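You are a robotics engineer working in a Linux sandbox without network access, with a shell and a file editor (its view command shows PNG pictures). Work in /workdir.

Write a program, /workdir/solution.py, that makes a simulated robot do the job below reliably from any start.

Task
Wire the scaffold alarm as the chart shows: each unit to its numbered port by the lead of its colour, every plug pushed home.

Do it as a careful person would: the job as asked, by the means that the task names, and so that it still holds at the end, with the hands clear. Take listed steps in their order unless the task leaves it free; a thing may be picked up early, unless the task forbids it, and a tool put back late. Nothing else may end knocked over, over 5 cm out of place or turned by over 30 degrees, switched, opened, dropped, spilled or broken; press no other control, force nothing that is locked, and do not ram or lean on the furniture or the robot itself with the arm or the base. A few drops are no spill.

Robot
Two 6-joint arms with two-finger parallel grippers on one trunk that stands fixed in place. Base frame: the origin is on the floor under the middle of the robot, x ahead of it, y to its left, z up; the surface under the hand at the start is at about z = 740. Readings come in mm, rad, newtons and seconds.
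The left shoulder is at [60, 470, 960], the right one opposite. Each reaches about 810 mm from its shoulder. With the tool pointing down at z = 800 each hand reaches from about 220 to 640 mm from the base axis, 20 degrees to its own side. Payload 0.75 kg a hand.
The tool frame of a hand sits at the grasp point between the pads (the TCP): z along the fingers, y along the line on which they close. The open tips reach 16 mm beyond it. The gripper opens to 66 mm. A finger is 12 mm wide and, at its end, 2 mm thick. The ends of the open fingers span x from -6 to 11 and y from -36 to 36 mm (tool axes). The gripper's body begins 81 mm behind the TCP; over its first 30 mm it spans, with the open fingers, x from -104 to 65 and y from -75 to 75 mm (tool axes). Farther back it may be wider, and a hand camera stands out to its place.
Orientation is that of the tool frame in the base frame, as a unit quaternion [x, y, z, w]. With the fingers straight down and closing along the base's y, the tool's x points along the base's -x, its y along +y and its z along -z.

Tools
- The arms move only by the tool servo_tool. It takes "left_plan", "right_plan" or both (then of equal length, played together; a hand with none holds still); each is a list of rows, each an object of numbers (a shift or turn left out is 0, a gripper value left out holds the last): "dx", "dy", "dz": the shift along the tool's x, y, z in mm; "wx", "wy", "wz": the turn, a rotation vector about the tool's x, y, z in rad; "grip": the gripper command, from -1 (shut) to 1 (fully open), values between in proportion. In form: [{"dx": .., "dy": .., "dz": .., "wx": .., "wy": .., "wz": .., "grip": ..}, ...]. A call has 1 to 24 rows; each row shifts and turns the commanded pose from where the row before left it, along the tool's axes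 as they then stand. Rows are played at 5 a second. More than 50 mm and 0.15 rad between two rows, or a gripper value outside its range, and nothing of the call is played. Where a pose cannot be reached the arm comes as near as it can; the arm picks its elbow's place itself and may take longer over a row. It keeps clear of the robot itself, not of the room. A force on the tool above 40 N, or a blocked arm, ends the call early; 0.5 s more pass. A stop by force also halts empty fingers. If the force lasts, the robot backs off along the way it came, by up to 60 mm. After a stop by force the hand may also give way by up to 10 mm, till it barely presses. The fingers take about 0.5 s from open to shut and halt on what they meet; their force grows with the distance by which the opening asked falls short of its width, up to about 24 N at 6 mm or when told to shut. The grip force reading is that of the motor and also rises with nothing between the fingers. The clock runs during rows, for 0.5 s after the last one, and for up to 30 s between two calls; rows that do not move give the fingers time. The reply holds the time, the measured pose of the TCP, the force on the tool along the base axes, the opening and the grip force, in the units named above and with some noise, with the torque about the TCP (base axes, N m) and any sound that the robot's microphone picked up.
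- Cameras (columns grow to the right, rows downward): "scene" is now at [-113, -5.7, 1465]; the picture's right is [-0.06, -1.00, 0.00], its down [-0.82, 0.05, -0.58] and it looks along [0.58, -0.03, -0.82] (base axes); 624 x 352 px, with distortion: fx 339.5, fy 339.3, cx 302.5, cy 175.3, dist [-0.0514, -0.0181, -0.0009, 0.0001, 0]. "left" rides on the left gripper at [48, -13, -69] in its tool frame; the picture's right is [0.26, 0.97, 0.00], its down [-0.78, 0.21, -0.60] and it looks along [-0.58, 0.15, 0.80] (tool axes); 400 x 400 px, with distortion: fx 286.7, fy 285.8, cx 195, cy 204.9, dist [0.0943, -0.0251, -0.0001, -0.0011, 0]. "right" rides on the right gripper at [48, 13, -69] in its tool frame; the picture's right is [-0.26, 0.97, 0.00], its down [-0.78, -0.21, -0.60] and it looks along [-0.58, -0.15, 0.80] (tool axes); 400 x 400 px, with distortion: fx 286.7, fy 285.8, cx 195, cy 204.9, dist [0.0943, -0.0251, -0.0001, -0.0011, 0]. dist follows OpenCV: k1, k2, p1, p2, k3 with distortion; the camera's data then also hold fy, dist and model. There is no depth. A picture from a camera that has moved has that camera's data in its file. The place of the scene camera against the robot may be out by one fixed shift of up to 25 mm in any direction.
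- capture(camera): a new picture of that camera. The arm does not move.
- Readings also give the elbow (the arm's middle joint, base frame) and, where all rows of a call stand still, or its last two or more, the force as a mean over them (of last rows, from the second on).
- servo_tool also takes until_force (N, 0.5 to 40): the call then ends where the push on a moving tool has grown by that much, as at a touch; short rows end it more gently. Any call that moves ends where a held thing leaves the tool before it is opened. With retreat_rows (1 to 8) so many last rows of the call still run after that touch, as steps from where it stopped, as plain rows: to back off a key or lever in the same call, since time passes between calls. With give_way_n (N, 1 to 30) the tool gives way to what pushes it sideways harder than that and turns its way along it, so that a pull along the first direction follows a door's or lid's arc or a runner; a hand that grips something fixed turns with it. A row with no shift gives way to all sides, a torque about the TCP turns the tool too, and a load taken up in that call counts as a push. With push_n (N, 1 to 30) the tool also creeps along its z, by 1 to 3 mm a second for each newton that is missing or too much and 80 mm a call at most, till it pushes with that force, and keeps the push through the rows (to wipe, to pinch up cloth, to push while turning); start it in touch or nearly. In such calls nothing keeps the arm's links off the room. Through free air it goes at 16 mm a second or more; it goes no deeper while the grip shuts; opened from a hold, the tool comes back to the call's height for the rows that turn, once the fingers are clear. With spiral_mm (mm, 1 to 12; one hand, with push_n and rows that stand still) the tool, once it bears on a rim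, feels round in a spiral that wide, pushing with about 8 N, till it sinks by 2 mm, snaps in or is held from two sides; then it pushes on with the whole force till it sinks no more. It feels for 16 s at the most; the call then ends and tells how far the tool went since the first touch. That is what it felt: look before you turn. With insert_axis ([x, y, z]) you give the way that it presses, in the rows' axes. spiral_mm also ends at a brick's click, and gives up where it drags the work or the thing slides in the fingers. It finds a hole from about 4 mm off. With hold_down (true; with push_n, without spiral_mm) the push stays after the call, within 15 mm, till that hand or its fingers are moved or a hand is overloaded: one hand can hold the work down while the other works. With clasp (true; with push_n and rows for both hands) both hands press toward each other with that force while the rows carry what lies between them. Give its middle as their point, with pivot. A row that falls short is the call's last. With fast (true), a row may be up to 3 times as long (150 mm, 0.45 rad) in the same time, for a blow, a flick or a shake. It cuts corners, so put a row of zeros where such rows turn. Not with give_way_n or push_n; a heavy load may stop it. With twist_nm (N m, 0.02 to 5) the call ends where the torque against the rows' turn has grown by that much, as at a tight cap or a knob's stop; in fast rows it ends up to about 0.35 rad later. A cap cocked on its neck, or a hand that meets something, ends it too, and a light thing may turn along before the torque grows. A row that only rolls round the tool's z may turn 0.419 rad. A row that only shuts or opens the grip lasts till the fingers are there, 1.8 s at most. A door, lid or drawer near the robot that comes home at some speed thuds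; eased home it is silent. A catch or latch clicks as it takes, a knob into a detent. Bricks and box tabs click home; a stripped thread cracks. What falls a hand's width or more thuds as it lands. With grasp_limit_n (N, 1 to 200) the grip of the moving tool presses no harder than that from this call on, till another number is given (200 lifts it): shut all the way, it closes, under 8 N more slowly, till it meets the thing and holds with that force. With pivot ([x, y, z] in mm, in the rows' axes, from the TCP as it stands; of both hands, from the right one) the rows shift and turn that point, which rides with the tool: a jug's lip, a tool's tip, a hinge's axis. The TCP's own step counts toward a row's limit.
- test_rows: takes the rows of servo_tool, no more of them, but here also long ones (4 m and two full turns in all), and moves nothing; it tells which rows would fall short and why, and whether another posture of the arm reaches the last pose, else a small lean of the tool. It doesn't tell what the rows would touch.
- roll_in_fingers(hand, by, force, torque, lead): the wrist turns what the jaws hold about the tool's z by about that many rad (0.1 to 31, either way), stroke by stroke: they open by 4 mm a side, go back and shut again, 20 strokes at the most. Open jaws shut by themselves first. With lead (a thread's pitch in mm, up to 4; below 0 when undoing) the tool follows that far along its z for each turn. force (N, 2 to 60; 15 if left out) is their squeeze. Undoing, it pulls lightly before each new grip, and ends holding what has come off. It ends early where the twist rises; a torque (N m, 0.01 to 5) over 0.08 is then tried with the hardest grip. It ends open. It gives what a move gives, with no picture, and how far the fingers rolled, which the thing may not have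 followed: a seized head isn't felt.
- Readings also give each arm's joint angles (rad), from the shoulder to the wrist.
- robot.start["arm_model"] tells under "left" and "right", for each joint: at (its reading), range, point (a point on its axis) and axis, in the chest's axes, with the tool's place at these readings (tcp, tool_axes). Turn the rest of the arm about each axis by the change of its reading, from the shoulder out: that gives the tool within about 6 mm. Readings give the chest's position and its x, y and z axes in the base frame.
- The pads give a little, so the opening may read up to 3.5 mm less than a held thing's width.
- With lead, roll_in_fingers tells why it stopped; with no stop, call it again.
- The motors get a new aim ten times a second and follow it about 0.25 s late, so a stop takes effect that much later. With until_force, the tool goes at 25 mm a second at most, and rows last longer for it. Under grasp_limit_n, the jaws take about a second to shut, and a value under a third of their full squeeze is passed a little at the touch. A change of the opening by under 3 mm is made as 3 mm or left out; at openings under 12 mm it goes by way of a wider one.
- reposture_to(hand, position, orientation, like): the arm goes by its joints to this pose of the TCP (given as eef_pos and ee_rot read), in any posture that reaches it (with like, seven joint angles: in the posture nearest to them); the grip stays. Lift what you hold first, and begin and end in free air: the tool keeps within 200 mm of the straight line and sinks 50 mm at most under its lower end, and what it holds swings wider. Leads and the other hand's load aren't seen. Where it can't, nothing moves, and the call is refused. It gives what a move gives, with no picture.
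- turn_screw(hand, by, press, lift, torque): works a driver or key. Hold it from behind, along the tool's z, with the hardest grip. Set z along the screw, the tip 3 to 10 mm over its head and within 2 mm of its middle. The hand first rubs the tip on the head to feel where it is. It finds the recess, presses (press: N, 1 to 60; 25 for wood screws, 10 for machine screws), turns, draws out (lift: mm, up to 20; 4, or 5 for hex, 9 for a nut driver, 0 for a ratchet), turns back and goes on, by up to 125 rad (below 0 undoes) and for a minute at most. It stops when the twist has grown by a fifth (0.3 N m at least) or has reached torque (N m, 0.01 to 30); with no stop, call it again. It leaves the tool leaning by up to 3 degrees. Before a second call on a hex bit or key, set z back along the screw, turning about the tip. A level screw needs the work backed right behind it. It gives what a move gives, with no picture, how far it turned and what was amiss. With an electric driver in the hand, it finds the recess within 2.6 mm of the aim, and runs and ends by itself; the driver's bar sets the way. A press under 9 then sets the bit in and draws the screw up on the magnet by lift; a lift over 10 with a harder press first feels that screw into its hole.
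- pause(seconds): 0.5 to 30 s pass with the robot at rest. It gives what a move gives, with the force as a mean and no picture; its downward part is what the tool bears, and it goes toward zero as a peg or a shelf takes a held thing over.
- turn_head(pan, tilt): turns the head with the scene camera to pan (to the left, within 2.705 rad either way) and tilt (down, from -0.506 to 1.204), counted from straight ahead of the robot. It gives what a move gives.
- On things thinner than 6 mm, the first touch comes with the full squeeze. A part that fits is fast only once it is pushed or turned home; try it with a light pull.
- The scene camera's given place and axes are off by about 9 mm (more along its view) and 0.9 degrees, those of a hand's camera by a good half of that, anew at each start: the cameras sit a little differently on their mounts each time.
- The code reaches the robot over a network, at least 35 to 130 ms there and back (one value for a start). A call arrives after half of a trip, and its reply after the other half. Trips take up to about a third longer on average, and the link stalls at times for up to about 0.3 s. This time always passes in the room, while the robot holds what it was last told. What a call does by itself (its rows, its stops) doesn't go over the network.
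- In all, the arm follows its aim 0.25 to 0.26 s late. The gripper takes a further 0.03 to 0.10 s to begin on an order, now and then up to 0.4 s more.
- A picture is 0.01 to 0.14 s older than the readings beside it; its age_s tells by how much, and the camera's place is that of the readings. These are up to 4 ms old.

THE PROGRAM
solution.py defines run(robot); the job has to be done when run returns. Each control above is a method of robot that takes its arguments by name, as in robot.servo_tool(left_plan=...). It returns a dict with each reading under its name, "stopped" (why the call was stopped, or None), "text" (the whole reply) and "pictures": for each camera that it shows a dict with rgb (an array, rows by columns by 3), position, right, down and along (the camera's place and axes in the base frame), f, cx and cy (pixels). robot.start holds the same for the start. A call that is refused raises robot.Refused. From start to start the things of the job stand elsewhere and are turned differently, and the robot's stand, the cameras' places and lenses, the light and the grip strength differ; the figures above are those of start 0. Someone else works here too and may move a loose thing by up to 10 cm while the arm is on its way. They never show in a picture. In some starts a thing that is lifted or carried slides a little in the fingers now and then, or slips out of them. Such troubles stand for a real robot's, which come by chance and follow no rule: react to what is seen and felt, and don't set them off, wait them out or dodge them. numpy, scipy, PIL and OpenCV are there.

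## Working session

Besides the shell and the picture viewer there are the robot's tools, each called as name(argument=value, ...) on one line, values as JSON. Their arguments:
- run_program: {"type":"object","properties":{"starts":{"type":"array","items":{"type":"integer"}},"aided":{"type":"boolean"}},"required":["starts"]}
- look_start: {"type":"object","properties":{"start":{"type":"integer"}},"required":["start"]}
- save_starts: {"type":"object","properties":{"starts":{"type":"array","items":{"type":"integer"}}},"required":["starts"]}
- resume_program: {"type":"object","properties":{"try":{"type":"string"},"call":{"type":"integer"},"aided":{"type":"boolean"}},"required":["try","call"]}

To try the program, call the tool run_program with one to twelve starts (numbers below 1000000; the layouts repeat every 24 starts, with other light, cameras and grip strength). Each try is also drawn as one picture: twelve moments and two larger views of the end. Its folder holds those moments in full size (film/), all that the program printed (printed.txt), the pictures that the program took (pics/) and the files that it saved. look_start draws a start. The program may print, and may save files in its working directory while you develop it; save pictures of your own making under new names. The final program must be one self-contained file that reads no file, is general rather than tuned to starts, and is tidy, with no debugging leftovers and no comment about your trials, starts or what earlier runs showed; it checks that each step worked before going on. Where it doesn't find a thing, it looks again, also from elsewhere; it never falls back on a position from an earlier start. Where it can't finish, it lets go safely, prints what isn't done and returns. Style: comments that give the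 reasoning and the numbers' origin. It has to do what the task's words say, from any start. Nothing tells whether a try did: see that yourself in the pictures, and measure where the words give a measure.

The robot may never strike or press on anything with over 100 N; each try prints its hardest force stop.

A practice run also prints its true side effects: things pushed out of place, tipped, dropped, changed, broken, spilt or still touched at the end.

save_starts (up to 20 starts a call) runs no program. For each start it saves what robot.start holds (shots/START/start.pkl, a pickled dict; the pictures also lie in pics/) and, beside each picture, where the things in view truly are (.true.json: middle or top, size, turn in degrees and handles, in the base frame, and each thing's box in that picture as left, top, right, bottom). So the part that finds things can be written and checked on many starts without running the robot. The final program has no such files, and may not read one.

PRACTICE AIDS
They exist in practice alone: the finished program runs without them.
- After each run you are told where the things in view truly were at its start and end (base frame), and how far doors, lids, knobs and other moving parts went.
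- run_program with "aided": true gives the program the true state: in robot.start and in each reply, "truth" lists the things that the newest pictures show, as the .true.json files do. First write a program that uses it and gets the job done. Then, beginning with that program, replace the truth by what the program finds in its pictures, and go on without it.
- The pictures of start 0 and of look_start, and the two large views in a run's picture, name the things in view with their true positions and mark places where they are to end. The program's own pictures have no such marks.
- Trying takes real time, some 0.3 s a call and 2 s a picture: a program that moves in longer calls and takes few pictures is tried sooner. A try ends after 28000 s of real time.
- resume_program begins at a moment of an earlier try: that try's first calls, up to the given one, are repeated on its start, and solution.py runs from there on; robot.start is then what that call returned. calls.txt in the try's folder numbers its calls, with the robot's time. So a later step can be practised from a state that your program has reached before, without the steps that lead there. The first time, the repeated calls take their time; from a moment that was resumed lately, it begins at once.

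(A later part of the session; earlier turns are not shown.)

```bash
cd /workdir && sed -n 248,280p src/g_job.py; cat src/f_plan.py
```

```text
            arm.move(shifted(down, 5 * Z), step=6, free=False)
            print('   slid in', ((arm.pose() - down)[:3] @ frame(down[3])).round(1), arm.force().round()); arm.look()  #dbg
            height = self.lower(arm, plug, down, (2, -1, -4))
        arm.grip(0.0)
        if arm.opening < 7:
            self.bench.misses.append(plug)
        # Where the tips touch the table, the height that is read for them is the readings' error.
        error = height if on_table and abs(height) < 3 else 0.0
        print('   width', arm.opening, 'F', arm.force().round())  #dbg
        if arm.opening > HELD_WIDTHS[1] and abs(grasp[5]) < 0.35:
            # A cord beside the plug is caught too: close again above it.
            arm.grip(opening)
            arm.move(shifted(down, 12 * Z), step=8, free=False)
            arm.move(shifted(down, (5 + error) * Z), step=8, free=False)
            arm.grip(0.0)
            print('   width', arm.opening, 'F', arm.force().round())  #dbg
        if not HELD_WIDTHS[0] < arm.opening < HELD_WIDTHS[2]:
            self.bench.lose(plug)
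            raise Failed(f"the fingers didn't close on the {plug.colour} plug")
        self.bench.forget(plug)
        # Closing has centred the plug between the fingers and squared it up with them.
        turned = np.pi * (np.cos(plug.yaw - grasp[3]) < 0)
        place = Plug(plug.colour, plug.place + error * Z, plug.axes).within(*arm.tool()).place * [1, 0, 1]
        self.held = Plug(plug.colour, place, hand_axes(0.0, arm.pose()[4]).T @ frame(turned, perch(plug)))
        if not on_table:
            self.pull(arm)
            arm.move(shifted(arm.pose(), -12 * X), step=8, free=False)
            return
        # A cord that lies over the plug's nose would be carried along, so the nose is drawn out first.
        nose = plug.place + np.outer(np.arange(0, PIN_TIP, 3), heading) + BODY_HALF[2] * Z
        back = shifted(arm.pose(), 3 * Z - 30 * heading)
        covered = along <= 0 and sample(clutter(view, plug), view.pixels(nose)).max() > 0.5
        if covered and np.isfinite(grasp_costs(arm, self.bench, back[None])[0]):


# ---------------------------------------------------------------------------------------------
# Choosing poses

# The fingers' opening on the way, when coming down over a plug (4 mm to spare on each side) and
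# when letting go.
WAY_OPENING, GRASP_OPENING, RELEASE_OPENING = 36.0, 21.0, 20.0
# The opening reads 8 mm on a plug's boot, 12 on its body, and up to 16 across its corners or with a
# cord caught beside it.  These limits lie between.
HELD_WIDTHS = 10.0, 13.8, 17.0
# A plug stays level, so the hand has one tilt from the table to the socket.  Under 12 degrees the
# fingers lean against the row, over 40 the camera meets the table.
TILTS = np.radians([12, 16, 20, 24, 28, 32, 36, 40])
ROLLS = np.radians([0, -8, 8, -16, 16, -24, 24, -32, 32, -40, 40])
# The hand may be turned against a plug by this much: closing squares the plug up.
SKEWS = np.radians([0, -14, 14, -27, 27])


def grasp_opening(skew):
    """Across a skewed plug the fingers' own width takes up room."""
    return GRASP_OPENING + 22 * abs(np.sin(skew))


def grasp_poses(places, yaws, tilts, rolls, opening=GRASP_OPENING, floor=0.0):
    """Poses with the fingers astride plugs at places, and their tips at the height of floor."""
    angles = np.column_stack(np.broadcast_arrays(yaws, tilts, rolls))
    tips = finger_points(opening)[:6] @ hand_axes(*angles.T).transpose(0, 2, 1)
    up = frame(angles[:, 0], 0.0, angles[:, 2])[:, :, 2]
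    return np.column_stack([places - up * ((tips[..., 2].min(1) + places[..., 2] - floor) / up[:, 2])[:, None], angles])


def hover_poses(grasps):
    """Above and behind grasps, where the camera sees the plug well under the fingertips."""
    heading = frame(grasps[:, 3])[:, :, 0]
    return grasps + np.column_stack([52 * Z - 18 * heading, np.zeros((len(grasps), 3))])


def grasp_costs(arm, bench, poses, opening=GRASP_OPENING):
    """What speaks against each of these poses for taking a plug."""
    costs = arm.effort(poses) + 0.3 * arm.effort(hover_poses(poses)) + ((poses[:, 4] - 0.4) / 0.6) ** 2
    able = np.isfinite(costs)
    costs[able] += bench.crowding(poses[able], opening)
    return costs


def grasps_of(arm, bench, plug, turned, tilt):
    """The costs and poses for taking a plug, turned by 0 or pi against the hand, so that it is level
    when the hand has this tilt.  A rolled or skewed hand gets past the row, the robot's plate and
    the wrist's stop, but holds less surely."""
    floor, own_roll = (plug.place[2] - BODY_HALF[2], plug.roll) if plug.hangs() else (0.0, 0.0)
    found = []
    for skew in SKEWS[:1] if plug.hangs() else SKEWS:
        rolls, opening = ROLLS[:5] if skew else ROLLS, grasp_opening(skew)
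        poses = grasp_poses(plug.place, plug.yaw + turned + skew, tilt + perch(plug) * np.cos(turned), rolls + own_roll, opening, floor)
        costs = grasp_costs(arm, bench, poses, opening) + (rolls / 0.3) ** 2 + (skew / 0.36) ** 2
        found += [(cost, pose) for cost, pose in zip(costs, poses) if np.isfinite(cost)]
    return found


def perch(plug):
    """The pitch of a plug that rests on cords, less what the fingers will press out of it."""
    return 0.7 * plug.pitch * (plug.place[2] > 9)


def landing(arm, bench, view, plug, grasp, liked):
    """How far along a lying plug the fingertips should come down, and how wide open, so that they
    meet no other lead at the height of its top.  Beyond the body's ends they can be nearly shut."""
    heading, opening = frame(plug.yaw)[:, 0], grasp_opening(grasp[3] - plug.yaw)
    axes, others = hand_axes(*grasp[3:]), clutter(view, plug)
    choices = []
    for along, narrower in grid(np.arange(-39, 22, 3), [0, 4, 9]):
        pose = shifted(grasp, along * heading)
        tips = finger_points(opening - narrower)[:6] @ axes.T + pose[:3]
        beyond = np.abs((tips - plug.place) @ heading).min() > BODY_HALF[0] + 2
        if (beyond or narrower < 9) and np.isfinite(grasp_costs(arm, bench, pose[None], opening)[0]):
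            tips[:, 2] = plug.place[2] + BODY_HALF[2]
            choices.append((3 * sample(others, view.pixels(tips)).max() + (abs(along - liked) + narrower) / 30, along, opening - narrower))
    return min(choices, default=(0, 0, opening))[1:]


def insert_options(arm, bench, socket, tilts, place=GRIP_POINT):
    """For each tilt, the best roll about the plug's axis for pushing it into socket, and its cost.
    The plug's middle is at this place in tool axes."""
    tilt, roll = grid(tilts, np.radians(np.arange(-48, 49, 6))).T
    home = np.column_stack([SOCKETS[socket] - X * BODY_HALF[0] - hand_axes(0.0, tilt, roll) @ (place - GRIP_POINT), 0 * tilt, tilt, roll])
    # Under a push, the commanded pose lies some 25 mm beyond the true one.
    costs = np.max([arm.effort(shifted(home, X * along)) for along in (-35, 0, 12)], axis=0) + (roll / 0.9) ** 2
    able = np.isfinite(costs)
    costs[able] += bench.crowding(home[able], RELEASE_OPENING)
    costs = costs.reshape(len(tilts), -1)
    return roll[costs.argmin(1)], costs.min(1)


def socket_cost(arms, bench, socket):
    """How hard a socket is for the arm that it suits best; 4 stands for out of reach."""
    return min(4.0, *(insert_options(arm, bench, socket, TILTS[::2])[1].min() for arm in arms))


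def hindrance(arms, bench, socket):
    """How much harder a plug in this socket would make the open ones beside it."""
    beside = [other for other in PORT_Y.keys() - bench.seated if 0 < abs(PORT_Y[other] - SOCKETS[socket][1]) < 40]
    before = sum(socket_cost(arms, bench, other) for other in beside)
    bench.seated.add(socket)
    after = sum(socket_cost(arms, bench, other) for other in beside)
    bench.seated.remove(socket)
    return after - before


def resting_spots(arms, bench, plug, socket):
    """Places and yaws in which to lay a plug down on its way to socket, and the cost of each: that
    of going on from there, and of how far its cord has to be dragged and bent."""
    x, y, yaws = grid([-85, -125, -165], SOCKETS[socket][1] + np.arange(-240, 241, 40), np.radians(np.arange(-90, 91, 30))).T
    places = np.column_stack([x, y, np.full(len(x), BODY_HALF[2])])
    costs = np.full(len(x), np.inf)
    for arm in arms:
        for tilt, cost in zip(TILTS, insert_options(arm, bench, socket, TILTS)[1]):
            if np.isfinite(cost):
                costs = np.minimum(costs, cost + grasp_costs(arm, bench, grasp_poses(places, yaws, tilt, 0.0)))
    # Nearer the row, the cords of finished leads lie thicker.
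    costs += np.linalg.norm(places - plug.place, axis=1) / 300 + np.abs(wrap(yaws - plug.yaw)) / 4 + x / 250 + 1
    for other in sum(bench.loose.values(), []):
        if other is not plug:
            costs[np.linalg.norm(places - other.place, axis=1) < 55] += 2
    for end in bench.seated.intersection(CHART[plug.colour]):
        costs[np.linalg.norm(places - SOCKETS[end], axis=1) > TETHER - 20] = np.inf
    return places, yaws, costs


def resting_pose(arm, bench, spots, turned, tilt):
    """The best pose, and its cost, for laying down on one of the spots a plug that this arm holds
    with this tilt, and turned by this angle against the hand."""
    places, yaws, costs = spots
    poses = grasp_poses(places, yaws + turned, tilt, 0.0)
    costs = costs + grasp_costs(arm, bench, poses)
    return poses[costs.argmin()], costs.min()


# A way to deal with a plug: which arm takes it in which pose, and where it lays it down again, if at all.
Option = namedtuple("Option", "cost arm grasp rest")


def options_for(arms, bench, plug, socket):
    """Ways to get a plug to socket.  Laying it down in between is only thought of where there is no
    good way in one grasp; then the hand may also take it from its pin's end."""
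    options = []
    for arm in arms:
        for tilt, more in zip(TILTS, insert_options(arm, bench, socket, TILTS)[1]):
            if np.isfinite(more):
                options += [Option(cost + more, arm, pose, None) for cost, pose in grasps_of(arm, bench, plug, 0.0, tilt)]
    if all(option.cost > 3.5 for option in options):
        spots = resting_spots(arms, bench, plug, socket)
        for arm, turned, tilt in product(arms, (0.0, np.pi), (0.0, *TILTS[::2])):
            grasps = grasps_of(arm, bench, plug, turned, tilt)
            rest, more = resting_pose(arm, bench, spots, turned, tilt) if grasps else (None, np.inf)
            if np.isfinite(more):
                options += [Option(cost + more + 1.5, arm, pose, rest) for cost, pose in grasps]
    return options


def way_to(arm, bench, goal, height, opening):
    """Poses that lead to goal at about this height, clear of things and within the arm's reach; None
    if there are none.  Ways that go higher, that turn farther from the row, that tilt the hand less
    meanwhile or that go lower, down to 45 mm, are tried in the order of their extra effort."""
    start, goal = arm.pose(), arm.unwound(goal)
    ends = np.array([start, goal])
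    room = min(7.0, bench.clearance(ends, opening).min() - 1)
    ways = grid([rise for rise in (0, 15, 35, 70, 120, -25, -50) if height + rise >= 45], [0, 55, 80, 110], [0, 0.2, 0.4])
    for rise, back, upright in ways[np.argsort(np.abs(ways) @ [1.0, 0.4, 120.0] + 100 * (ways[:, 0] < 0))]:
        raised = np.maximum(ends, [-np.inf, -np.inf, height + rise, -np.inf, -np.inf, -np.inf])
        drawn = raised - [0, 0, 0, 0, upright, 0]
        if back:
            drawn[:, 0] = np.minimum(drawn[:, 0], -back)
        poses, last = [], start
        for pose in (raised[0], drawn[0], drawn[1], raised[1]):
            if min(np.abs((pose - other) * [1, 1, 1, 100, 100, 100]).max() for other in (last, goal)) > 3:
                poses.append(pose)
                last = pose
        route = arm.route(poses + [goal], 20.0)
        smooth = np.abs(np.diff(arm.joints_for(route), axis=0)).max() < 0.6
        if smooth and arm.strain(route).max() < 1.2 and bench.clearance(route, opening).min() > room:
            return poses + [goal]
    return None
```

```bash
cd /workdir && cat src/e_bench.py; cat src/a_head.py
```

```text
# ---------------------------------------------------------------------------------------------
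# What is on the table, and the room that it leaves for a hand

def finger_points(opening):
    """Points on the outer edges of both fingers, in tool axes from the grip point."""
    back, across, side = grid([0, 6, 12, 19, 27, 37, 50, 68, 86], [0, 0.5, 1], [-1, 1]).T
    x = (-2 - 0.39 * back) * (1 - across) + (8 + 0.3 * back) * across
    return np.column_stack([x, side * (opening / 2 + np.minimum(1.5 + 0.38 * back, 27)), 16.5 - back]) - GRIP_POINT


# The rest of the hand: the fingers' rail, the camera, the motor and the wrist.
PALM_POINTS = np.vstack([grid([-37, -6, 25], np.linspace(-75, 75, 9), [-72, -104]), grid([42, 65], [-25, 25], [-68, -92]),
                         grid([-104, -80, -55], [-30, 0, 30], [-90, -135]), grid([-40, 40], [-40, 40], [-135, -190])]) - GRIP_POINT

# Boxes, each by its lowest and highest corner.
ROW_BOXES = [[(-4, -BOARD_HALF, -50), (80, BOARD_HALF, BOARD_TOP)], [(0, -HUB_HALF, 0), (80, HUB_HALF, HUB_TOP)]]
ROW_BOXES += [[(0, y - UNIT_HALF, 0), (60, y + UNIT_HALF, UNIT_BOX_TOP)] for y in UNIT_Y.values()]
ROW_BOXES += [[(x, UNIT_Y[name] - half, UNIT_BOX_TOP), (60, UNIT_Y[name] + half, top)] for name, (x, half, top) in UNIT_TOP.items()]

# The robot keeps a hand off the plate that carries its arms: off all that is behind this x of the
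# base frame and under this height over the table.
PLATE_X, PLATE_TOP = 180.0, 110.0


def cord_end(socket):
    """Where the cord leaves a plug that is home in socket."""
    return SOCKETS[socket] + (BOOT_END - BODY_HALF[0]) * X


class Bench:
    """Which sockets are filled and where the loose plugs were last seen."""

    def __init__(self, calibration):
        self.calibration = calibration
        self.seated = set()
        # Sockets in which a plug may have been left hanging, and those from which one stands proud.
        self.tried, self.proud = set(), set()
        self.loose = {colour: [] for colour in CHART}
        # Guesses at plugs that have moved unseen.
        self.traces = {colour: [] for colour in CHART}
        # What looked like a plug, but was none from close by or to the fingers.
        self.misses = []

    def open_sockets(self, colour):
        return [socket for socket in CHART[colour] if socket not in self.seated]

    def missing(self, colour):
        return len(self.open_sockets(colour)) - len(self.loose[colour])

    def forget(self, plug):
        self.loose[plug.colour] = [other for other in self.loose[plug.colour] if other is not plug]

    def lose(self, plug):
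        self.forget(plug)
        self.traces[plug.colour].append(plug)

    def credit(self, plug):
        """A plug's likeness, less something for each time that a hand has found nothing there."""
        return plug.likeness - 0.1 * sum(overlap(plug, other) for other in self.misses)

    def reopen(self, socket, plug):
        self.seated.remove(socket)
        self.proud.add(socket)
        self.lose(plug)

    def trace(self, colour):
        """A guess at a missing plug: as it was lost, else a lead's length behind its twin, else before its unit."""
        if self.traces[colour]:
            return self.traces[colour][-1]
        for twin in self.loose[colour]:
            return Plug(colour, twin.place - LEAD_LENGTH * twin.axes[:, 0], frame(twin.yaw + np.pi))
        return Plug(colour, SOCKETS[CHART[colour][0]] - 130 * X, frame(0.0))

    def tow(self, colour, end):
        """One plug of a lead has been taken to end, which drags the other along the row till the cord is slack."""
        for twin in self.loose[colour]:
            self.lose(twin)
            slack = np.sqrt(max(TETHER ** 2 - (twin.place[0] - end[0]) ** 2, 0))
            twin.place[1] = np.clip(twin.place[1], end[1] - slack, end[1] + slack)

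    def under_loop(self, colour):
        """The other plugs on which a half-done lead may come down once its second end is in: a cord
        stays within the ellipse that has its two ends as foci."""
        plugs = [plug for other in CHART if other != colour for plug in self.loose[other] + self.traces[other]]
        return [plug for plug in plugs if len(self.open_sockets(colour)) == 1
                and sum(np.linalg.norm(plug.place - cord_end(socket)) for socket in CHART[colour]) < CORD_LENGTH + 15]

    def threatened(self, plug):
        """Whether a plug should be taken before another lead buries it, and can be without burying others."""
        return not self.under_loop(plug.colour) and any(plug in self.under_loop(colour) for colour in CHART)

    def clearance(self, poses, opening):
        """For each of n poses, the hand's least distance from the row, the seated plugs and the
        robot's plate, and that of its palm from the table."""
        axes = hand_axes(poses[:, 3], poses[:, 4], poses[:, 5])
        points = np.float32(np.vstack([PALM_POINTS, finger_points(opening)]) @ axes.transpose(0, 2, 1) + poses[:, None, :3])
        origin, site = self.calibration.site()
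        least = np.minimum(points[:, :len(PALM_POINTS), 2].min(1) - 8,
                           np.maximum(points @ site[0] + origin[0] - PLATE_X, points[..., 2] - PLATE_TOP).min(1))
        lowest, highest = points.min(1), points.max(1)
        for low, high in np.float32(ROW_BOXES + [seated_box(socket) for socket in self.seated]):
            near = np.all((highest > low - 15) & (lowest < high + 15), axis=1)
            beyond = np.maximum(low - points[near], points[near] - high)
            distance = np.linalg.norm(np.maximum(beyond, 0), axis=-1) + np.minimum(beyond.max(-1), 0)
            least[near] = np.minimum(least[near], distance.min(1))
        return np.minimum(least, 15.0)

    def crowding(self, poses, opening):
        """A cost for passing close: infinite under 3 mm, which is twice what a hand is placed to."""
        room = self.clearance(poses, opening)
        return np.where(room < 3, np.inf, (np.maximum(9 - room, 0) / 8) ** 2)

    def take_in(self, view, least):
        """Update the plugs from a view: add those that it shows, forget those that it should."""
        hanging = []
        for socket in self.tried - self.seated:
            plug = see_socket(view, socket)
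            if plug and plug.likeness > least:
                if face_gap(plug) < HOME_GAP and socket not in self.proud:
                    self.seated.add(socket)
                else:
                    hanging.append(plug)
        plain = copy(view)
        plain.clear = view.clear.copy()
        for socket in self.seated:
            plain.hide(corners(seated_box(socket)))
        for plug in hanging:
            plain.hide(plug.corners())
        for colour in CHART:
            wanted = len(self.open_sockets(colour))
            found = [plug for plug in hanging if plug.colour == colour]
            found += [plug for plug in find_lying(plain, colour) if self.credit(plug) > least] if wanted else []
            for plug in self.loose[colour]:
                same = [other for other in found if overlap(plug, other)]
                if np.linalg.norm(plug.place - view.place) < 0.85 * sight_range(view) and plain.shows(plug.corners()) > 0.9:
                    # Less will do to confirm a plug than to find one.
                    again = None if same or plug.hangs() else fit_lying(plain, colour, plug.place)
                    if again and self.credit(again) > FAINT_LIKENESS:
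                        found.append(again)
                    elif not same:
                        self.lose(plug)
                elif all(other.likeness < plug.likeness - 0.1 for other in same):
                    # A glimpse from afar or past a finger doesn't replace a better sight.
                    found = [other for other in found if other not in same] + [plug]
            found = self.loose[colour] = sorted(found, key=self.credit, reverse=True)[:wanted]
            # The traces nearest to known plugs have been followed up.
            traces = self.traces[colour]
            while len(traces) > self.missing(colour):
                traces.remove(min(traces, key=lambda trace: min([np.linalg.norm(trace.place - plug.place) for plug in found], default=0)))
"""Wire the scaffold alarm: each unit to its numbered port by the lead of its colour.

The head camera finds the row of units.  Each arm then calibrates its joint readings and its
camera on the row's sockets, and the hand cameras map the loose plugs.  Plug by plug, a hand
takes the body between its fingertips, measures how it sits there, leads the pin into the socket
and pushes it home along its axis.  At the end all sixteen sockets are looked at once more.

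Lengths are in mm and angles in rad.  Unless said otherwise, places are in the site frame: its
origin is on the table under the middle of the hub's face, x points into that face, y to the left
and z up.
"""
from collections import Counter, namedtuple
from copy import copy
from itertools import product

import cv2
import numpy as np
from scipy.spatial.transform import Rotation

# ---------------------------------------------------------------------------------------------
# The equipment.  Its dimensions were measured by triangulation in hand-camera pictures.

SOCKET_Z = 36.0
UNIT_Y = {"BATTERY": 385.0, "SIREN": 320.0, "BEACON": 255.0, "KEYPAD": 190.0,
          "MOTION": -190.0, "CAMERA": -255.0, "GATE": -320.0, "LAMP": -385.0}
PORT_Y = {f"port {n}": 162.0 - 36.0 * n for n in range(1, 9)}
SOCKETS = {name: np.array([0.0, y, SOCKET_Z]) for name, y in {**UNIT_Y, **PORT_Y}.items()}
UNIT_PAINT = {"BATTERY": (45, 42, 45), "SIREN": (180, 30, 30), "BEACON": (50, 48, 52),
              "KEYPAD": (90, 90, 100), "MOTION": (205, 200, 195), "CAMERA": (205, 200, 195),
              "GATE": (25, 115, 55), "LAMP": (210, 170, 20)}
# What stands on each unit's box: the x of its front, its half width and the z of its top.
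UNIT_TOP = {"BATTERY": (8, 27, 80), "SIREN": (-2, 25, 118), "BEACON": (6, 22, 114), "KEYPAD": (0, 27, 73),
            "MOTION": (4, 22, 108), "CAMERA": (-5, 16, 112), "GATE": (8, 27, 86), "LAMP": (8, 27, 114)}
BOARD_TOP, UNIT_BOX_TOP, HUB_TOP = 14.0, 68.0, 80.0
UNIT_HALF, HUB_HALF, BOARD_HALF = 27.0, 150.0, 432.0
TABLE_EDGE, TABLE_HALF = -260.0, 650.0

# A plug, along its own x from the middle of its square body.
BODY_HALF = np.array([13.0, 6.2, 6.2])
PIN_TIP = 22.0
BOOT_END, BOOT_RADII = -23.0, (3.9, 2.9)
PIN_LENGTH = PIN_TIP - BODY_HALF[0]
# From plug to plug of a lead laid out, and how far apart its cord lets them be without pulling.
LEAD_LENGTH, TETHER = 360.0, 300.0
CORD_LENGTH = LEAD_LENGTH + 2 * BOOT_END

CHART = {"red": ("BATTERY", "port 1"), "orange": ("BEACON", "port 2"), "white": ("SIREN", "port 3"),
         "green": ("MOTION", "port 4"), "blue": ("KEYPAD", "port 5"), "yellow": ("GATE", "port 6"),
         "purple": ("CAMERA", "port 7"), "black": ("LAMP", "port 8")}

X, Y, Z = np.eye(3)
RNG = np.random.default_rng(0)


class Failed(Exception):
    """A step did not work; the message says which."""


# ---------------------------------------------------------------------------------------------
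# Geometry

def turn(vector):
    return cv2.Rodrigues(np.asarray(vector, float))[0]


def turn_of(matrix):
    return Rotation.from_matrix(matrix).as_rotvec()


def wrap(angle):
    return (angle + np.pi) % (2 * np.pi) - np.pi


def frame(yaw, tilt=0.0, roll=0.0):
    """Axes with x heading along yaw, rolled about that heading and then raised by tilt."""
    return Rotation.from_euler("ZXY", np.stack(np.broadcast_arrays(yaw, roll, -tilt), -1)).as_matrix()


FINGERS_DOWN = np.diag([-1.0, 1.0, -1.0])


def hand_axes(yaw, tilt, roll=0.0):
    """Tool axes with the camera looking along yaw and the fingers pointing down and, by tilt, ahead."""
    return frame(yaw, tilt, roll) @ FINGERS_DOWN


def hand_angles(axes):
    yaw, roll, pitch = Rotation.from_matrix(axes @ FINGERS_DOWN).as_euler("ZXY")
    return np.array([yaw, -pitch, roll])


def grid(*ranges):
    return np.stack(np.meshgrid(*ranges, indexing="ij"), -1).reshape(-1, len(ranges)).astype(float)


def corners(box):
    """The corners of a box that is given by its lowest and its highest one."""
    return np.where(grid([0, 1], [0, 1], [0, 1]) > 0, box[1], box[0])


def climb(score, start, spread, rounds=6, count=300):
    """Maximise score by the cross-entropy method: sample, keep the best tenth, narrow down."""
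    best, cover = np.array(start, float), np.diag(np.square(spread, dtype=float))
    middle, top = best, -np.inf
    for _ in range(rounds):
        tries = middle + RNG.standard_normal((count, len(best))) @ np.linalg.cholesky(cover).T
        tries[0], tries[1] = best, middle
        values = score(tries)
        order = np.argsort(-values)
        best, top, elite = tries[order[0]], values[order[0]], tries[order[:count // 10]]
        middle, cover = elite.mean(0), 0.85 * np.cov(elite.T) + 0.15 * cover
    return best, top


# ---------------------------------------------------------------------------------------------
# Pictures

def finger_planes(opening, side, margin):
    """Half-spaces (n, d), n.p <= d in tool axes, that enclose one finger: a wedge 10 mm wide and
    1.5 mm thick at its tip, 16.5 mm beyond the TCP, that grows towards the gripper's body."""
    planes = [((0, 0, 1), 16.5), ((0, 0, -1), 75.0),
              ((0, -side, 0), -opening / 2), ((0, side, 0.38), opening / 2 + 7.8),
              ((-1, 0, 0.39), 8.5), ((1, 0, 0.33), 13.5)]
    return [(np.array(n, float), d + margin) for n, d in planes]


class View:
    """A picture with its camera's lens and its place and axes."""

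    def __init__(self, picture, place=None, axes=None):
        self.rgb = np.asarray(picture["rgb"], np.float32)
        self.focal = np.array([picture["f"], picture.get("fy", picture["f"])])
        self.centre = np.array([picture["cx"], picture["cy"]])
        self.lens = np.array(picture.get("dist", np.zeros(5)), float)
        self.size = np.array(self.rgb.shape[1::-1])
        self.place = np.array(picture["position"], float) if place is None else place
        self.axes = np.column_stack([picture[k] for k in ("right", "down", "along")]) if axes is None else axes
        self.clear = np.ones(self.rgb.shape[:2], np.float32)

    def pixels(self, points):
        """Where points show.  Those behind or far beside the lens are put outside the picture."""
        local = ((points - self.place) @ self.axes).astype(np.float32)
        depth = np.maximum(local[..., 2], 1.0)
        a, b = local[..., 0] / depth, local[..., 1] / depth
        r2 = np.minimum(a * a + b * b, 2.0)
        k1, k2, p1, p2, k3 = self.lens.tolist()
        radial = 1 + r2 * (k1 + r2 * (k2 + r2 * k3))
        u = (a * radial + 2 * p1 * a * b + p2 * (r2 + 2 * a * a)) * float(self.focal[0]) + float(self.centre[0])
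        v = (b * radial + 2 * p2 * a * b + p1 * (r2 + 2 * b * b)) * float(self.focal[1]) + float(self.centre[1])
        return np.where(((r2 < 1.8) & (depth > 1.0))[..., None], np.stack([u, v], -1), np.float32(-99))

    def rays(self, pixels):
        lens = np.array([[self.focal[0], 0, self.centre[0]], [0, self.focal[1], self.centre[1]], [0, 0, 1]])
        flat = cv2.undistortPoints(np.asarray(pixels, float).reshape(-1, 1, 2), lens, self.lens).reshape(-1, 2)
        return np.column_stack([flat, np.ones(len(flat))]) @ self.axes.T

    def mask_fingers(self, tool_place, tool_axes, opening, margin=1.5):
        """Mark the pixels whose rays meet a finger (every other pixel is fine enough)."""
        columns, rows = np.arange(0, self.size[0], 2) + 0.5, np.arange(0, self.size[1], 2) + 0.5
        rays = self.rays(grid(rows, columns)[:, ::-1]) @ tool_axes
        eye = (self.place - tool_place) @ tool_axes
        hidden = np.zeros(len(rays), bool)
        for side in (-1, 1):
            enter, leave = np.zeros(len(rays)), np.full(len(rays), 1e4)
            for normal, limit in finger_planes(opening, side, margin):
                rate = rays @ normal
                reach = (limit - eye @ normal) / np.where(np.abs(rate) < 1e-9, 1e-9, rate)
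                enter = np.where(rate < 0, np.maximum(enter, reach), enter)
                leave = np.where(rate >= 0, np.minimum(leave, reach), leave)
            hidden |= enter < leave
        self.clear = cv2.resize(np.float32(~hidden).reshape(len(rows), -1), tuple(self.size.tolist()))

    def hide(self, corners):
        """Mark the pixels that a convex thing with these corners covers."""
        pixels = self.pixels(corners)
        pixels = pixels[pixels[:, 0] != -99]
        if len(pixels) > 2:
            cv2.fillConvexPoly(self.clear, cv2.convexHull(np.int32(np.round(pixels))), 0.0)

    def shows(self, points):
        """The share of these points that is in the picture and not marked as hidden."""
        return sample(self.clear, self.pixels(points)).mean()


def sample(image, pixels):
    """Bilinear values of image at an array of pixels; 0 outside it."""
    table = np.asarray(pixels, np.float32).reshape(len(pixels), -1, 2)
    return cv2.remap(image, table, None, cv2.INTER_LINEAR).reshape(pixels.shape[:-1] + image.shape[2:])
```

```bash
cd /workdir && cat src/d_plugs.py
```

```text
# ---------------------------------------------------------------------------------------------
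# Plugs in the hand cameras' pictures

# Hue, its tolerance (degrees) and saturation of the coloured plastics, with the table taken as grey.
HUES = {"red": (1, 11, 1.0), "orange": (21, 11, 0.95), "yellow": (50, 16, 0.85),
        "green": (136, 32, 0.55), "blue": (221, 24, 0.75), "purple": (274, 24, 0.45)}

# The body's twelve edges: the axis each runs along, and the signs of the two faces that meet in it.
EDGE_SIGNS = np.array([np.roll([0, a, b], k) for k in range(3) for a in (-1, 1) for b in (-1, 1)], float)
EDGE_WAYS = 1 - np.abs(EDGE_SIGNS)
EDGE_ROUNDING = 1.5
BOOT_PROBES, PIN_PROBES = np.linspace(-21.5, -15, 4), np.linspace(15, 20, 3)
# A plug in clear view scores 0.75 or more, one under a cord or in shade 0.5 or more; a bend of cord
# can reach 0.6.
CLEAR_LIKENESS, FAINT_LIKENESS = 0.62, 0.48
# Plugs that are home show level to 0.3 mm.  One on a pinched cord stands 1.5 mm proud, and one that
# hasn't snapped in 3 mm or more.
HOME_GAP = 1.0


def paint_maps(view):
    """For each lead's colour, how much each pixel looks like it, from 0 to 1."""
    pixels = view.pixels(grid(np.arange(-250, -10, 5), np.arange(-540, 541, 5), [0]))
    table = sample(view.rgb, pixels)[sample(view.clear, pixels) > 0.99]
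    grey = np.median(table if len(table) > 30 else view.rgb[view.clear > 0.99], axis=0)
    red, green, blue = np.moveaxis(cv2.GaussianBlur(view.rgb, (0, 0), 0.6) / grey, -1, 0)
    a, b, light = red - (green + blue) / 2, (green - blue) * 0.866, (red + green + blue) / 3
    hue, saturation = np.arctan2(b, a), np.hypot(a, b) / (light + 0.1)
    maps = {name: np.minimum(saturation / full, 1) * np.exp(-(wrap(hue - np.radians(own)) / np.radians(width)) ** 4)
            for name, (own, width, full) in HUES.items()}
    # White plastic is 1.0 to 1.6 times as bright as the table, black 0.15 to 0.45 times, and the
    # shade round any plug 0.55 to 0.8 times.
    maps["white"] = np.clip((light - 0.8) / 0.55, 0, 1) * np.clip(2 - saturation / 0.17, 0, 1)
    maps["black"] = np.clip((0.62 - np.maximum(np.maximum(red, green), blue)) / 0.26, 0, 1) * np.clip(2 - saturation / 0.3, 0, 1)
    maps["light"] = maps["white"] - maps["black"]
    return {name: np.float32(image) for name, image in maps.items()}


def other_paints(view, colour, among):
    """How surely each pixel shows one of these colours other than the given one.  Shade and glare
    look half black and half white, so those two have to be plainer than the hues."""
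    surely = [4 * view.paint[other] - (1 if other in HUES else 2.6) for other in among if other != colour]
    return np.clip(np.max(surely, axis=0), 0, 1)


def unit(vectors):
    return vectors / (np.linalg.norm(vectors, axis=-1, keepdims=True) + 1e-9)


class Silhouettes:
    """How n plugs with these places and axes would show in a view.  Points are in a plug's axes."""

    def __init__(self, view, places, axes):
        self.view, self.places, self.axes = view, places, axes
        self.eye = (view.place - places)[:, None] @ axes
        pixel = np.linalg.norm(self.eye, axis=-1).mean() / view.focal[0]
        # An outline is probed from both sides, near for sharpness and farther off for reach.
        self.offsets = np.array([-1, 1])[:, None] * max(0.4, 1.2 * pixel) * np.array([1, min(2.5, 1 + 1.25 / pixel)])

    def look(self, image, points):
        """The image's values at n sets of points, and how far each is in clear view."""
        points = np.broadcast_to(points, (len(self.places),) + points.shape[1:])
        placed = points.reshape(len(points), -1, 3) @ self.axes.transpose(0, 2, 1) + self.places[:, None]
        pixels = self.view.pixels(placed).reshape(points.shape[:-1] + (2,))
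        return sample(image, pixels), sample(self.view.clear, pixels)

    def step(self, image, points, outward):
        """The image's value just inside the outline less that just outside, and how clear the view is."""
        values, seen = self.look(image, points[..., None, None, :] + outward[..., None, None, :] * self.offsets[..., None])
        return values[:, :, :, 0] - values[:, :, :, 1], seen.min(3)

    def body(self):
        """Five points on each edge of the body, their outward ways, and each edge's share of the outline."""
        core = BODY_HALF - EDGE_ROUNDING
        middles = EDGE_SIGNS * core
        sight = unit(self.eye - middles)
        across = np.cross(EDGE_WAYS, sight)
        outward = unit(across) * np.sign((across * EDGE_SIGNS).sum(-1, keepdims=True))
        along = (EDGE_WAYS * core)[:, None] * np.linspace(-0.9, 0.9, 5)[:, None]
        # An edge is on the outline when just one of its faces is turned to the camera.
        shares = ((sight * EDGE_SIGNS > 0).sum(-1) == 1) * (EDGE_WAYS @ core) * np.linalg.norm(across, axis=-1)
        return (middles + outward * EDGE_ROUNDING)[:, :, None] + along, outward[:, :, None], shares

    def boot(self):
        """Points on both flanks of the boot, and their outward ways."""
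        radii = np.interp(BOOT_PROBES, [BOOT_END, -BODY_HALF[0]], BOOT_RADII[::-1])
        outward = unit(np.cross(X, self.eye))[:, :, None] * np.array([-1, 1])[:, None, None]
        return np.outer(BOOT_PROBES, X) + outward * radii[:, None], outward

    def collar(self):
        """Points on the arc in which the boot meets the body, and their outward ways."""
        angles = np.arctan2(self.eye[..., 2], self.eye[..., 1])[..., None] + np.linspace(-1, 1, 5)
        outward = np.stack([0 * angles, np.cos(angles), np.sin(angles)], -1)
        return outward * BOOT_RADII[0] - X * BODY_HALF[0], outward

    def crease(self):
        """Points on the rounded edge between the top and the rear face, and ways across it."""
        core = BODY_HALF - EDGE_ROUNDING
        middle = (core + 0.7 * EDGE_ROUNDING) * (Z - X)
        return (middle + np.outer(np.linspace(-0.8, 0.8, 5), core * Y))[None, None], 2 * unit(np.cross(Y, self.eye - middle))[:, :, None]

    def shown(self, along):
        """How far points on the axis are clear of the body, which hides its farther end."""
        slope = np.abs(self.eye[:, :, 1:]).max(-1) / np.maximum((along - self.eye[:, :, 0]) * np.sign(along), 1e-3)
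        return np.clip((slope * (np.abs(along) - BODY_HALF[0]) - 4.5) / 2, 0.02, 1)


def plug_likeness(view, colour, places, axes, cover=None):
    """How well plugs of that colour at n places and axes explain the picture: about 1 at best.
    The colour should fill the body and end at its outline, and the boot should be dark."""
    plugs = Silhouettes(view, places, axes)

    def mean(paint, points, outward=None, weights=1.0):
        """Of a paint at points, or of its step there.  What is hidden counts as half right, be it
        by the fingers or by the other leads, which cover maps."""
        spots = points[..., None, :]
        values, seen = plugs.look(view.paint[paint], spots) if outward is None else plugs.step(view.paint[paint], points, outward)
        if cover is not None:
            seen = seen * (1 - plugs.look(cover, spots)[0])
        weights = np.broadcast_to(weights, values.shape).reshape(len(places), -1)
        return ((values * seen + 0.35 * (1 - seen)).reshape(weights.shape) * weights).sum(1) / (weights.sum(1) + 1e-6)

    def brightness(along):
        values, seen = plugs.look(view.paint["light"], np.outer(along, X)[None])
        return (values * seen * plugs.shown(along)).sum(1) / (plugs.shown(along).sum(1) + 0.5)

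    points, outward, shares = plugs.body()
    outline = mean(colour, points, outward, shares[..., None, None])
    filling = mean(colour, grid([-5, 0, 5, 9], [-3, 3], [-1, 4])[None])
    # The dark boot and the bright pin tell the ends apart.
    boot = mean("black", *plugs.boot(), plugs.shown(BOOT_PROBES)[:, None, :, None])
    ends = brightness(PIN_PROBES) - brightness(BOOT_PROBES)
    return 0.65 * outline + 0.15 * filling + 0.15 * boot + 0.12 * ends


class Plug:
    """A plug as last seen: the middle of its body, its axes (x towards the pin) and the likeness."""

    def __init__(self, colour, place, axes, likeness=0.0):
        self.colour, self.place, self.axes, self.likeness = colour, place, axes, likeness
        self.yaw, self.pitch = np.arctan2(axes[1, 0], axes[0, 0]), np.arcsin(np.clip(axes[2, 0], -1, 1))
        # The body is square, so its roll repeats every quarter turn.
        self.roll = wrap(4 * np.arctan2(axes[2, 1], axes[2, 2])) / 4

    def corners(self):
        return self.place + corners([-BODY_HALF, BODY_HALF]) @ self.axes.T

    def pin(self):
        return self.place + PIN_TIP * self.axes[:, 0]

    def hangs(self):
        """Whether it has its pin in a socket."""
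        return self.pin()[0] > -2 and abs(self.pin()[2] - SOCKET_Z) < 6

    def on(self, place, axes):
        """This plug, given in the axes of a tool that has this place and these axes."""
        return Plug(self.colour, place + axes @ self.place, axes @ self.axes, self.likeness)

    def pivoted(self, point, twist):
        """This plug after a turn about a point."""
        return self.on(point - turn(twist) @ point, turn(twist))

    def within(self, place, axes):
        """The reverse of on."""
        return self.on(-place @ axes, axes.T)


def overlap(plug, other):
    """Whether two sightings are of one plug: its middle may be mistaken by a body's length."""
    return plug.colour == other.colour and np.linalg.norm(plug.place - other.place) < 2 * BODY_HALF[0] + 1


def lying(view, values):
    """Places and axes of plugs from x, y, yaw, pitch, roll and their clearance over the table.  A plug
    that doesn't lie flat is raised along the line of sight, so that it stays put in the picture."""
    axes = frame(values[:, 2]) @ Rotation.from_euler("YX", values[:, 3:5] * [-1, 1]).as_matrix()
    height = np.abs(axes[:, 2]) @ (BODY_HALF - EDGE_ROUNDING) + EDGE_ROUNDING + np.abs(values[:, 5])
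    sight = np.column_stack([values[:, :2], np.full(len(values), BODY_HALF[2])]) - view.place
    return view.place + sight * ((height - view.place[2]) / sight[:, 2])[:, None], axes


def fit_lying(view, colour, spot):
    """The plug that best explains the picture near spot.  Most lie flat; cords under one lift or tip
    it, which is only believed where it fits clearly better, and up to 20 degrees: seen end on, a
    plug would pass for any small spot of its colour."""
    def score(values):
        pitch, roll, rise = np.abs(values[:, 3:]).T
        doubt = 0.09 * np.tanh(3.3 * pitch + 1.6 * roll + 0.1 * rise) + 0.003 * rise + 2 * np.maximum(pitch - 0.35, 0)
        return plug_likeness(view, colour, *lying(view, values), cover) - doubt

    cover = other_paints(view, colour, HUES)
    spot = view.place + (spot - view.place) * (BODY_HALF[2] - view.place[2]) / (spot[2] - view.place[2])
    near = np.arange(-6, 7, 4)
    tries = grid(spot[0] + near, spot[1] + near, np.arange(0, 6.28, 0.35), [0], [0], [0])
    values = score(tries)
    if values.max() < 0.25:
        return None
    # The body looks the same from both ends, so both ways round are tried.
    other_way = np.cos(tries[:, 2] - tries[values.argmax(), 2]) < 0
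    fits = [climb(score, tries[start], [2.5, 2.5, 0.15, 0.05, 0.1, 0.5], 6, 120) for start in (values.argmax(), (values * other_way).argmax())]
    if 0.35 < max(fit[1] for fit in fits) < 0.75:
        fits += [climb(score, start + [0, 0, 0, 0, 0, 5], [2.5, 2.5, 0.2, 0.25, 0.4, 7], 10, 200) for start, _ in fits]
    places, axes = lying(view, max(fits, key=lambda fit: fit[1])[0][None])
    return Plug(colour, places[0], axes[0], plug_likeness(view, colour, places, axes, cover)[0])


def sight_range(view):
    """How far off plugs are told well: seen from 33 degrees above, and 9 pixels wide."""
    return min(1.85 * view.place[2], 410.0)


def on_table(places):
    """Whether a plug can lie there: neither beyond the table's edges nor in or behind the row."""
    x, aside = places[..., 0], np.abs(places[..., 1])
    return (x > TABLE_EDGE + 2) & (aside < TABLE_HALF - 15) & (x < np.where(aside > BOARD_HALF, 30, -9))


def find_lying(view, colour, least=FAINT_LIKENESS):
    """What may be plugs of that colour that lie on the table within sight."""
    pitch, farthest = 1.5, sight_range(view)
    xs, ys = np.arange(TABLE_EDGE - 40, 60, pitch), view.place[1] + np.arange(-0.85 * farthest, 0.85 * farthest, pitch)
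    points = grid(xs, ys, [7]).reshape(len(xs), -1, 3)
    pixels = view.pixels(points)
    flat = sample(view.paint[colour], pixels)

    def opened(width):
        return cv2.morphologyEx(flat, cv2.MORPH_OPEN, cv2.getStructuringElement(cv2.MORPH_ELLIPSE, (int(width / pitch) | 1,) * 2))

    # What is wider than a cord and narrower than two bodies, and lies on the table.
    blobs = cv2.GaussianBlur((opened(8) - opened(30)) * sample(view.clear, pixels), (0, 0), 4 / pitch)
    blobs[(np.linalg.norm(points - view.place, axis=-1) > farthest) | ~on_table(points)] = 0
    found = []
    for _ in range(5):
        peak = np.unravel_index(blobs.argmax(), blobs.shape)
        if blobs[peak] < 0.25:
            break
        plug = fit_lying(view, colour, points[peak])
        blobs[np.linalg.norm(points - points[peak], axis=-1) < 14] = 0
        if plug and plug.likeness > least and on_table(plug.place):
            found.append(plug)
    return [plug for plug in found if not any(other.likeness > plug.likeness and overlap(plug, other) for other in found)]


def clutter(view, plug):
    """A map of the other leads round a plug, blurred by what a fingertip is placed to.  The plug's own
    boot and pin are black and white, too."""
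    plain = copy(view)
    plain.clear = view.clear.copy()
    plain.hide(plug.place + corners([(BOOT_END - 2, -6, -6), (PIN_TIP + 2, 6, 6)]) @ plug.axes.T)
    others = np.maximum(other_paints(view, plug.colour, HUES), other_paints(view, plug.colour, CHART) * plain.clear)
    return cv2.GaussianBlur(others, (0, 0), 1.3 * view.focal[0] / np.linalg.norm(plug.place - view.place))


def fit_held(view, plug, trust):
    """Where a plug between the fingers is, given a guess that is trusted more (1) or less.  In the
    fingers' shade colours mislead, so any sharp change along its edges counts; black and white
    plugs give half the contrast of the others."""
    contrast = 0.65 if plug.colour in HUES else 0.3
    image = np.log(cv2.GaussianBlur(view.rgb, (0, 0), 0.7) + 25)
    image = 2 * image - 1.2 * image.mean(2, keepdims=True)
    # How far a guess is usually out, along the plug's own axes and in pitch; a slip adds much more.
    doubt = np.array([2.5, 1.0, 1.2, 0.07])

    def placed(values):
        return plug.place + values[:, :3] @ plug.axes.T, plug.axes @ frame(0.0, values[:, 3])

    def likeness(values):
        plugs = Silhouettes(view, *placed(values))

        def edges(points, outward):
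            return np.tanh(np.linalg.norm(plugs.step(image, points, outward)[0].mean(2), axis=-1) / contrast) @ [0.65, 0.35]

        points, outward, shares = plugs.body()
        shares = np.minimum(shares, 5.0)
        body = (edges(points, outward) * shares).sum(1) / shares.sum(1)
        return 0.53 * body + 0.12 * edges(*plugs.boot()).mean(1) + 0.17 * edges(*plugs.collar())[:, 0] + 0.18 * edges(*plugs.crease())[:, 0]

    def score(values):
        return likeness(values) - 0.05 * trust * np.log1p(((values / doubt) ** 2).sum(1))

    slips = grid(np.arange(-10.5, 11, 1.5), [-1, 0, 1], np.arange(-7, 7.5, 1.0), np.arange(-0.42, 0.8, 0.07))
    starts = slips[np.argsort(-np.concatenate([score(part) for part in np.array_split(slips, 8)]))[:2]]
    best, _ = max((climb(score, start, 0.5 * doubt, 6, 200) for start in (np.zeros(4), *starts)), key=lambda fit: fit[1])
    places, axes = placed(best[None])
    return Plug(plug.colour, places[0], axes[0], likeness(best[None])[0])


def seated_box(socket):
    return [SOCKETS[socket] + [BOOT_END - BODY_HALF[0], -7.5, -7.5], SOCKETS[socket] + [0, 7.5, 7.5]]


def see_socket(view, socket):
    """The plug of the right colour that best explains the picture at a socket, home or part way
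    out; None if the picture doesn't show that place well."""
    if view.shows(corners(seated_box(socket))) < 0.7 or np.linalg.norm(view.place - SOCKETS[socket]) > 350:
        return None
    colour = next(colour for colour, sockets in CHART.items() if socket in sockets)

    def placed(values):
        # The farther out it hangs, the more it can sway and droop about the socket's mouth.
        sway = values[:, 4:] * np.clip(-values[:, :1] / 6 - 0.4, 0, 1)
        axes = frame(sway[:, 0], sway[:, 1]) @ frame(0.0, 0.0, values[:, 3])
        return SOCKETS[socket] + values[:, :3] * [0, 1, 1] + axes[:, :, 0] * (values[:, :1] - BODY_HALF[0]), axes

    def score(values):
        return plug_likeness(view, colour, *placed(values)) - values ** 2 @ [0, 0.01, 0.01, 0, 0.3, 0.3] - 0.003 * np.abs(values[:, 0])

    rolls = np.arange(-0.75, 0.8, 0.15)
    tries = np.vstack([grid(np.arange(-8, 2, 1.0), [-1, 0, 1], [0], rolls, [0], [0]), grid([-8, -6], [0], [0], rolls, [-0.25, 0, 0.25], [0, 0.25])])
    places, axes = placed(climb(score, tries[score(tries).argmax()], [1, 0.7, 0.7, 0.12, 0.1, 0.1], 6, 150)[0][None])
    return Plug(colour, places[0], axes[0], plug_likeness(view, colour, places, axes)[0])


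def face_gap(plug):
    """The lamp's bright yellow bleeds into its black plug, which therefore seems 0.8 mm farther out."""
    return -plug.place[0] - BODY_HALF[0] - 0.8 * (abs(plug.place[1] - UNIT_Y["LAMP"]) < UNIT_HALF)


def socket_gaps(view, sockets):
    """For those of the sockets that show, the plug in each and its gap at the face.  A view is out by
    up to 1.5 mm as a whole, so a gap is counted from the level of the other plugs in it."""
    plugs = {socket: plug for socket in sockets if (plug := see_socket(view, socket))}
    sights = {}
    for socket, plug in plugs.items():
        level = [face_gap(other) for other in plugs.values() if other is not plug and other.likeness > CLEAR_LIKENESS]
        sights[socket] = plug, face_gap(plug) - np.median(level + [0.0] * (len(level) < 2))
    return sights
```

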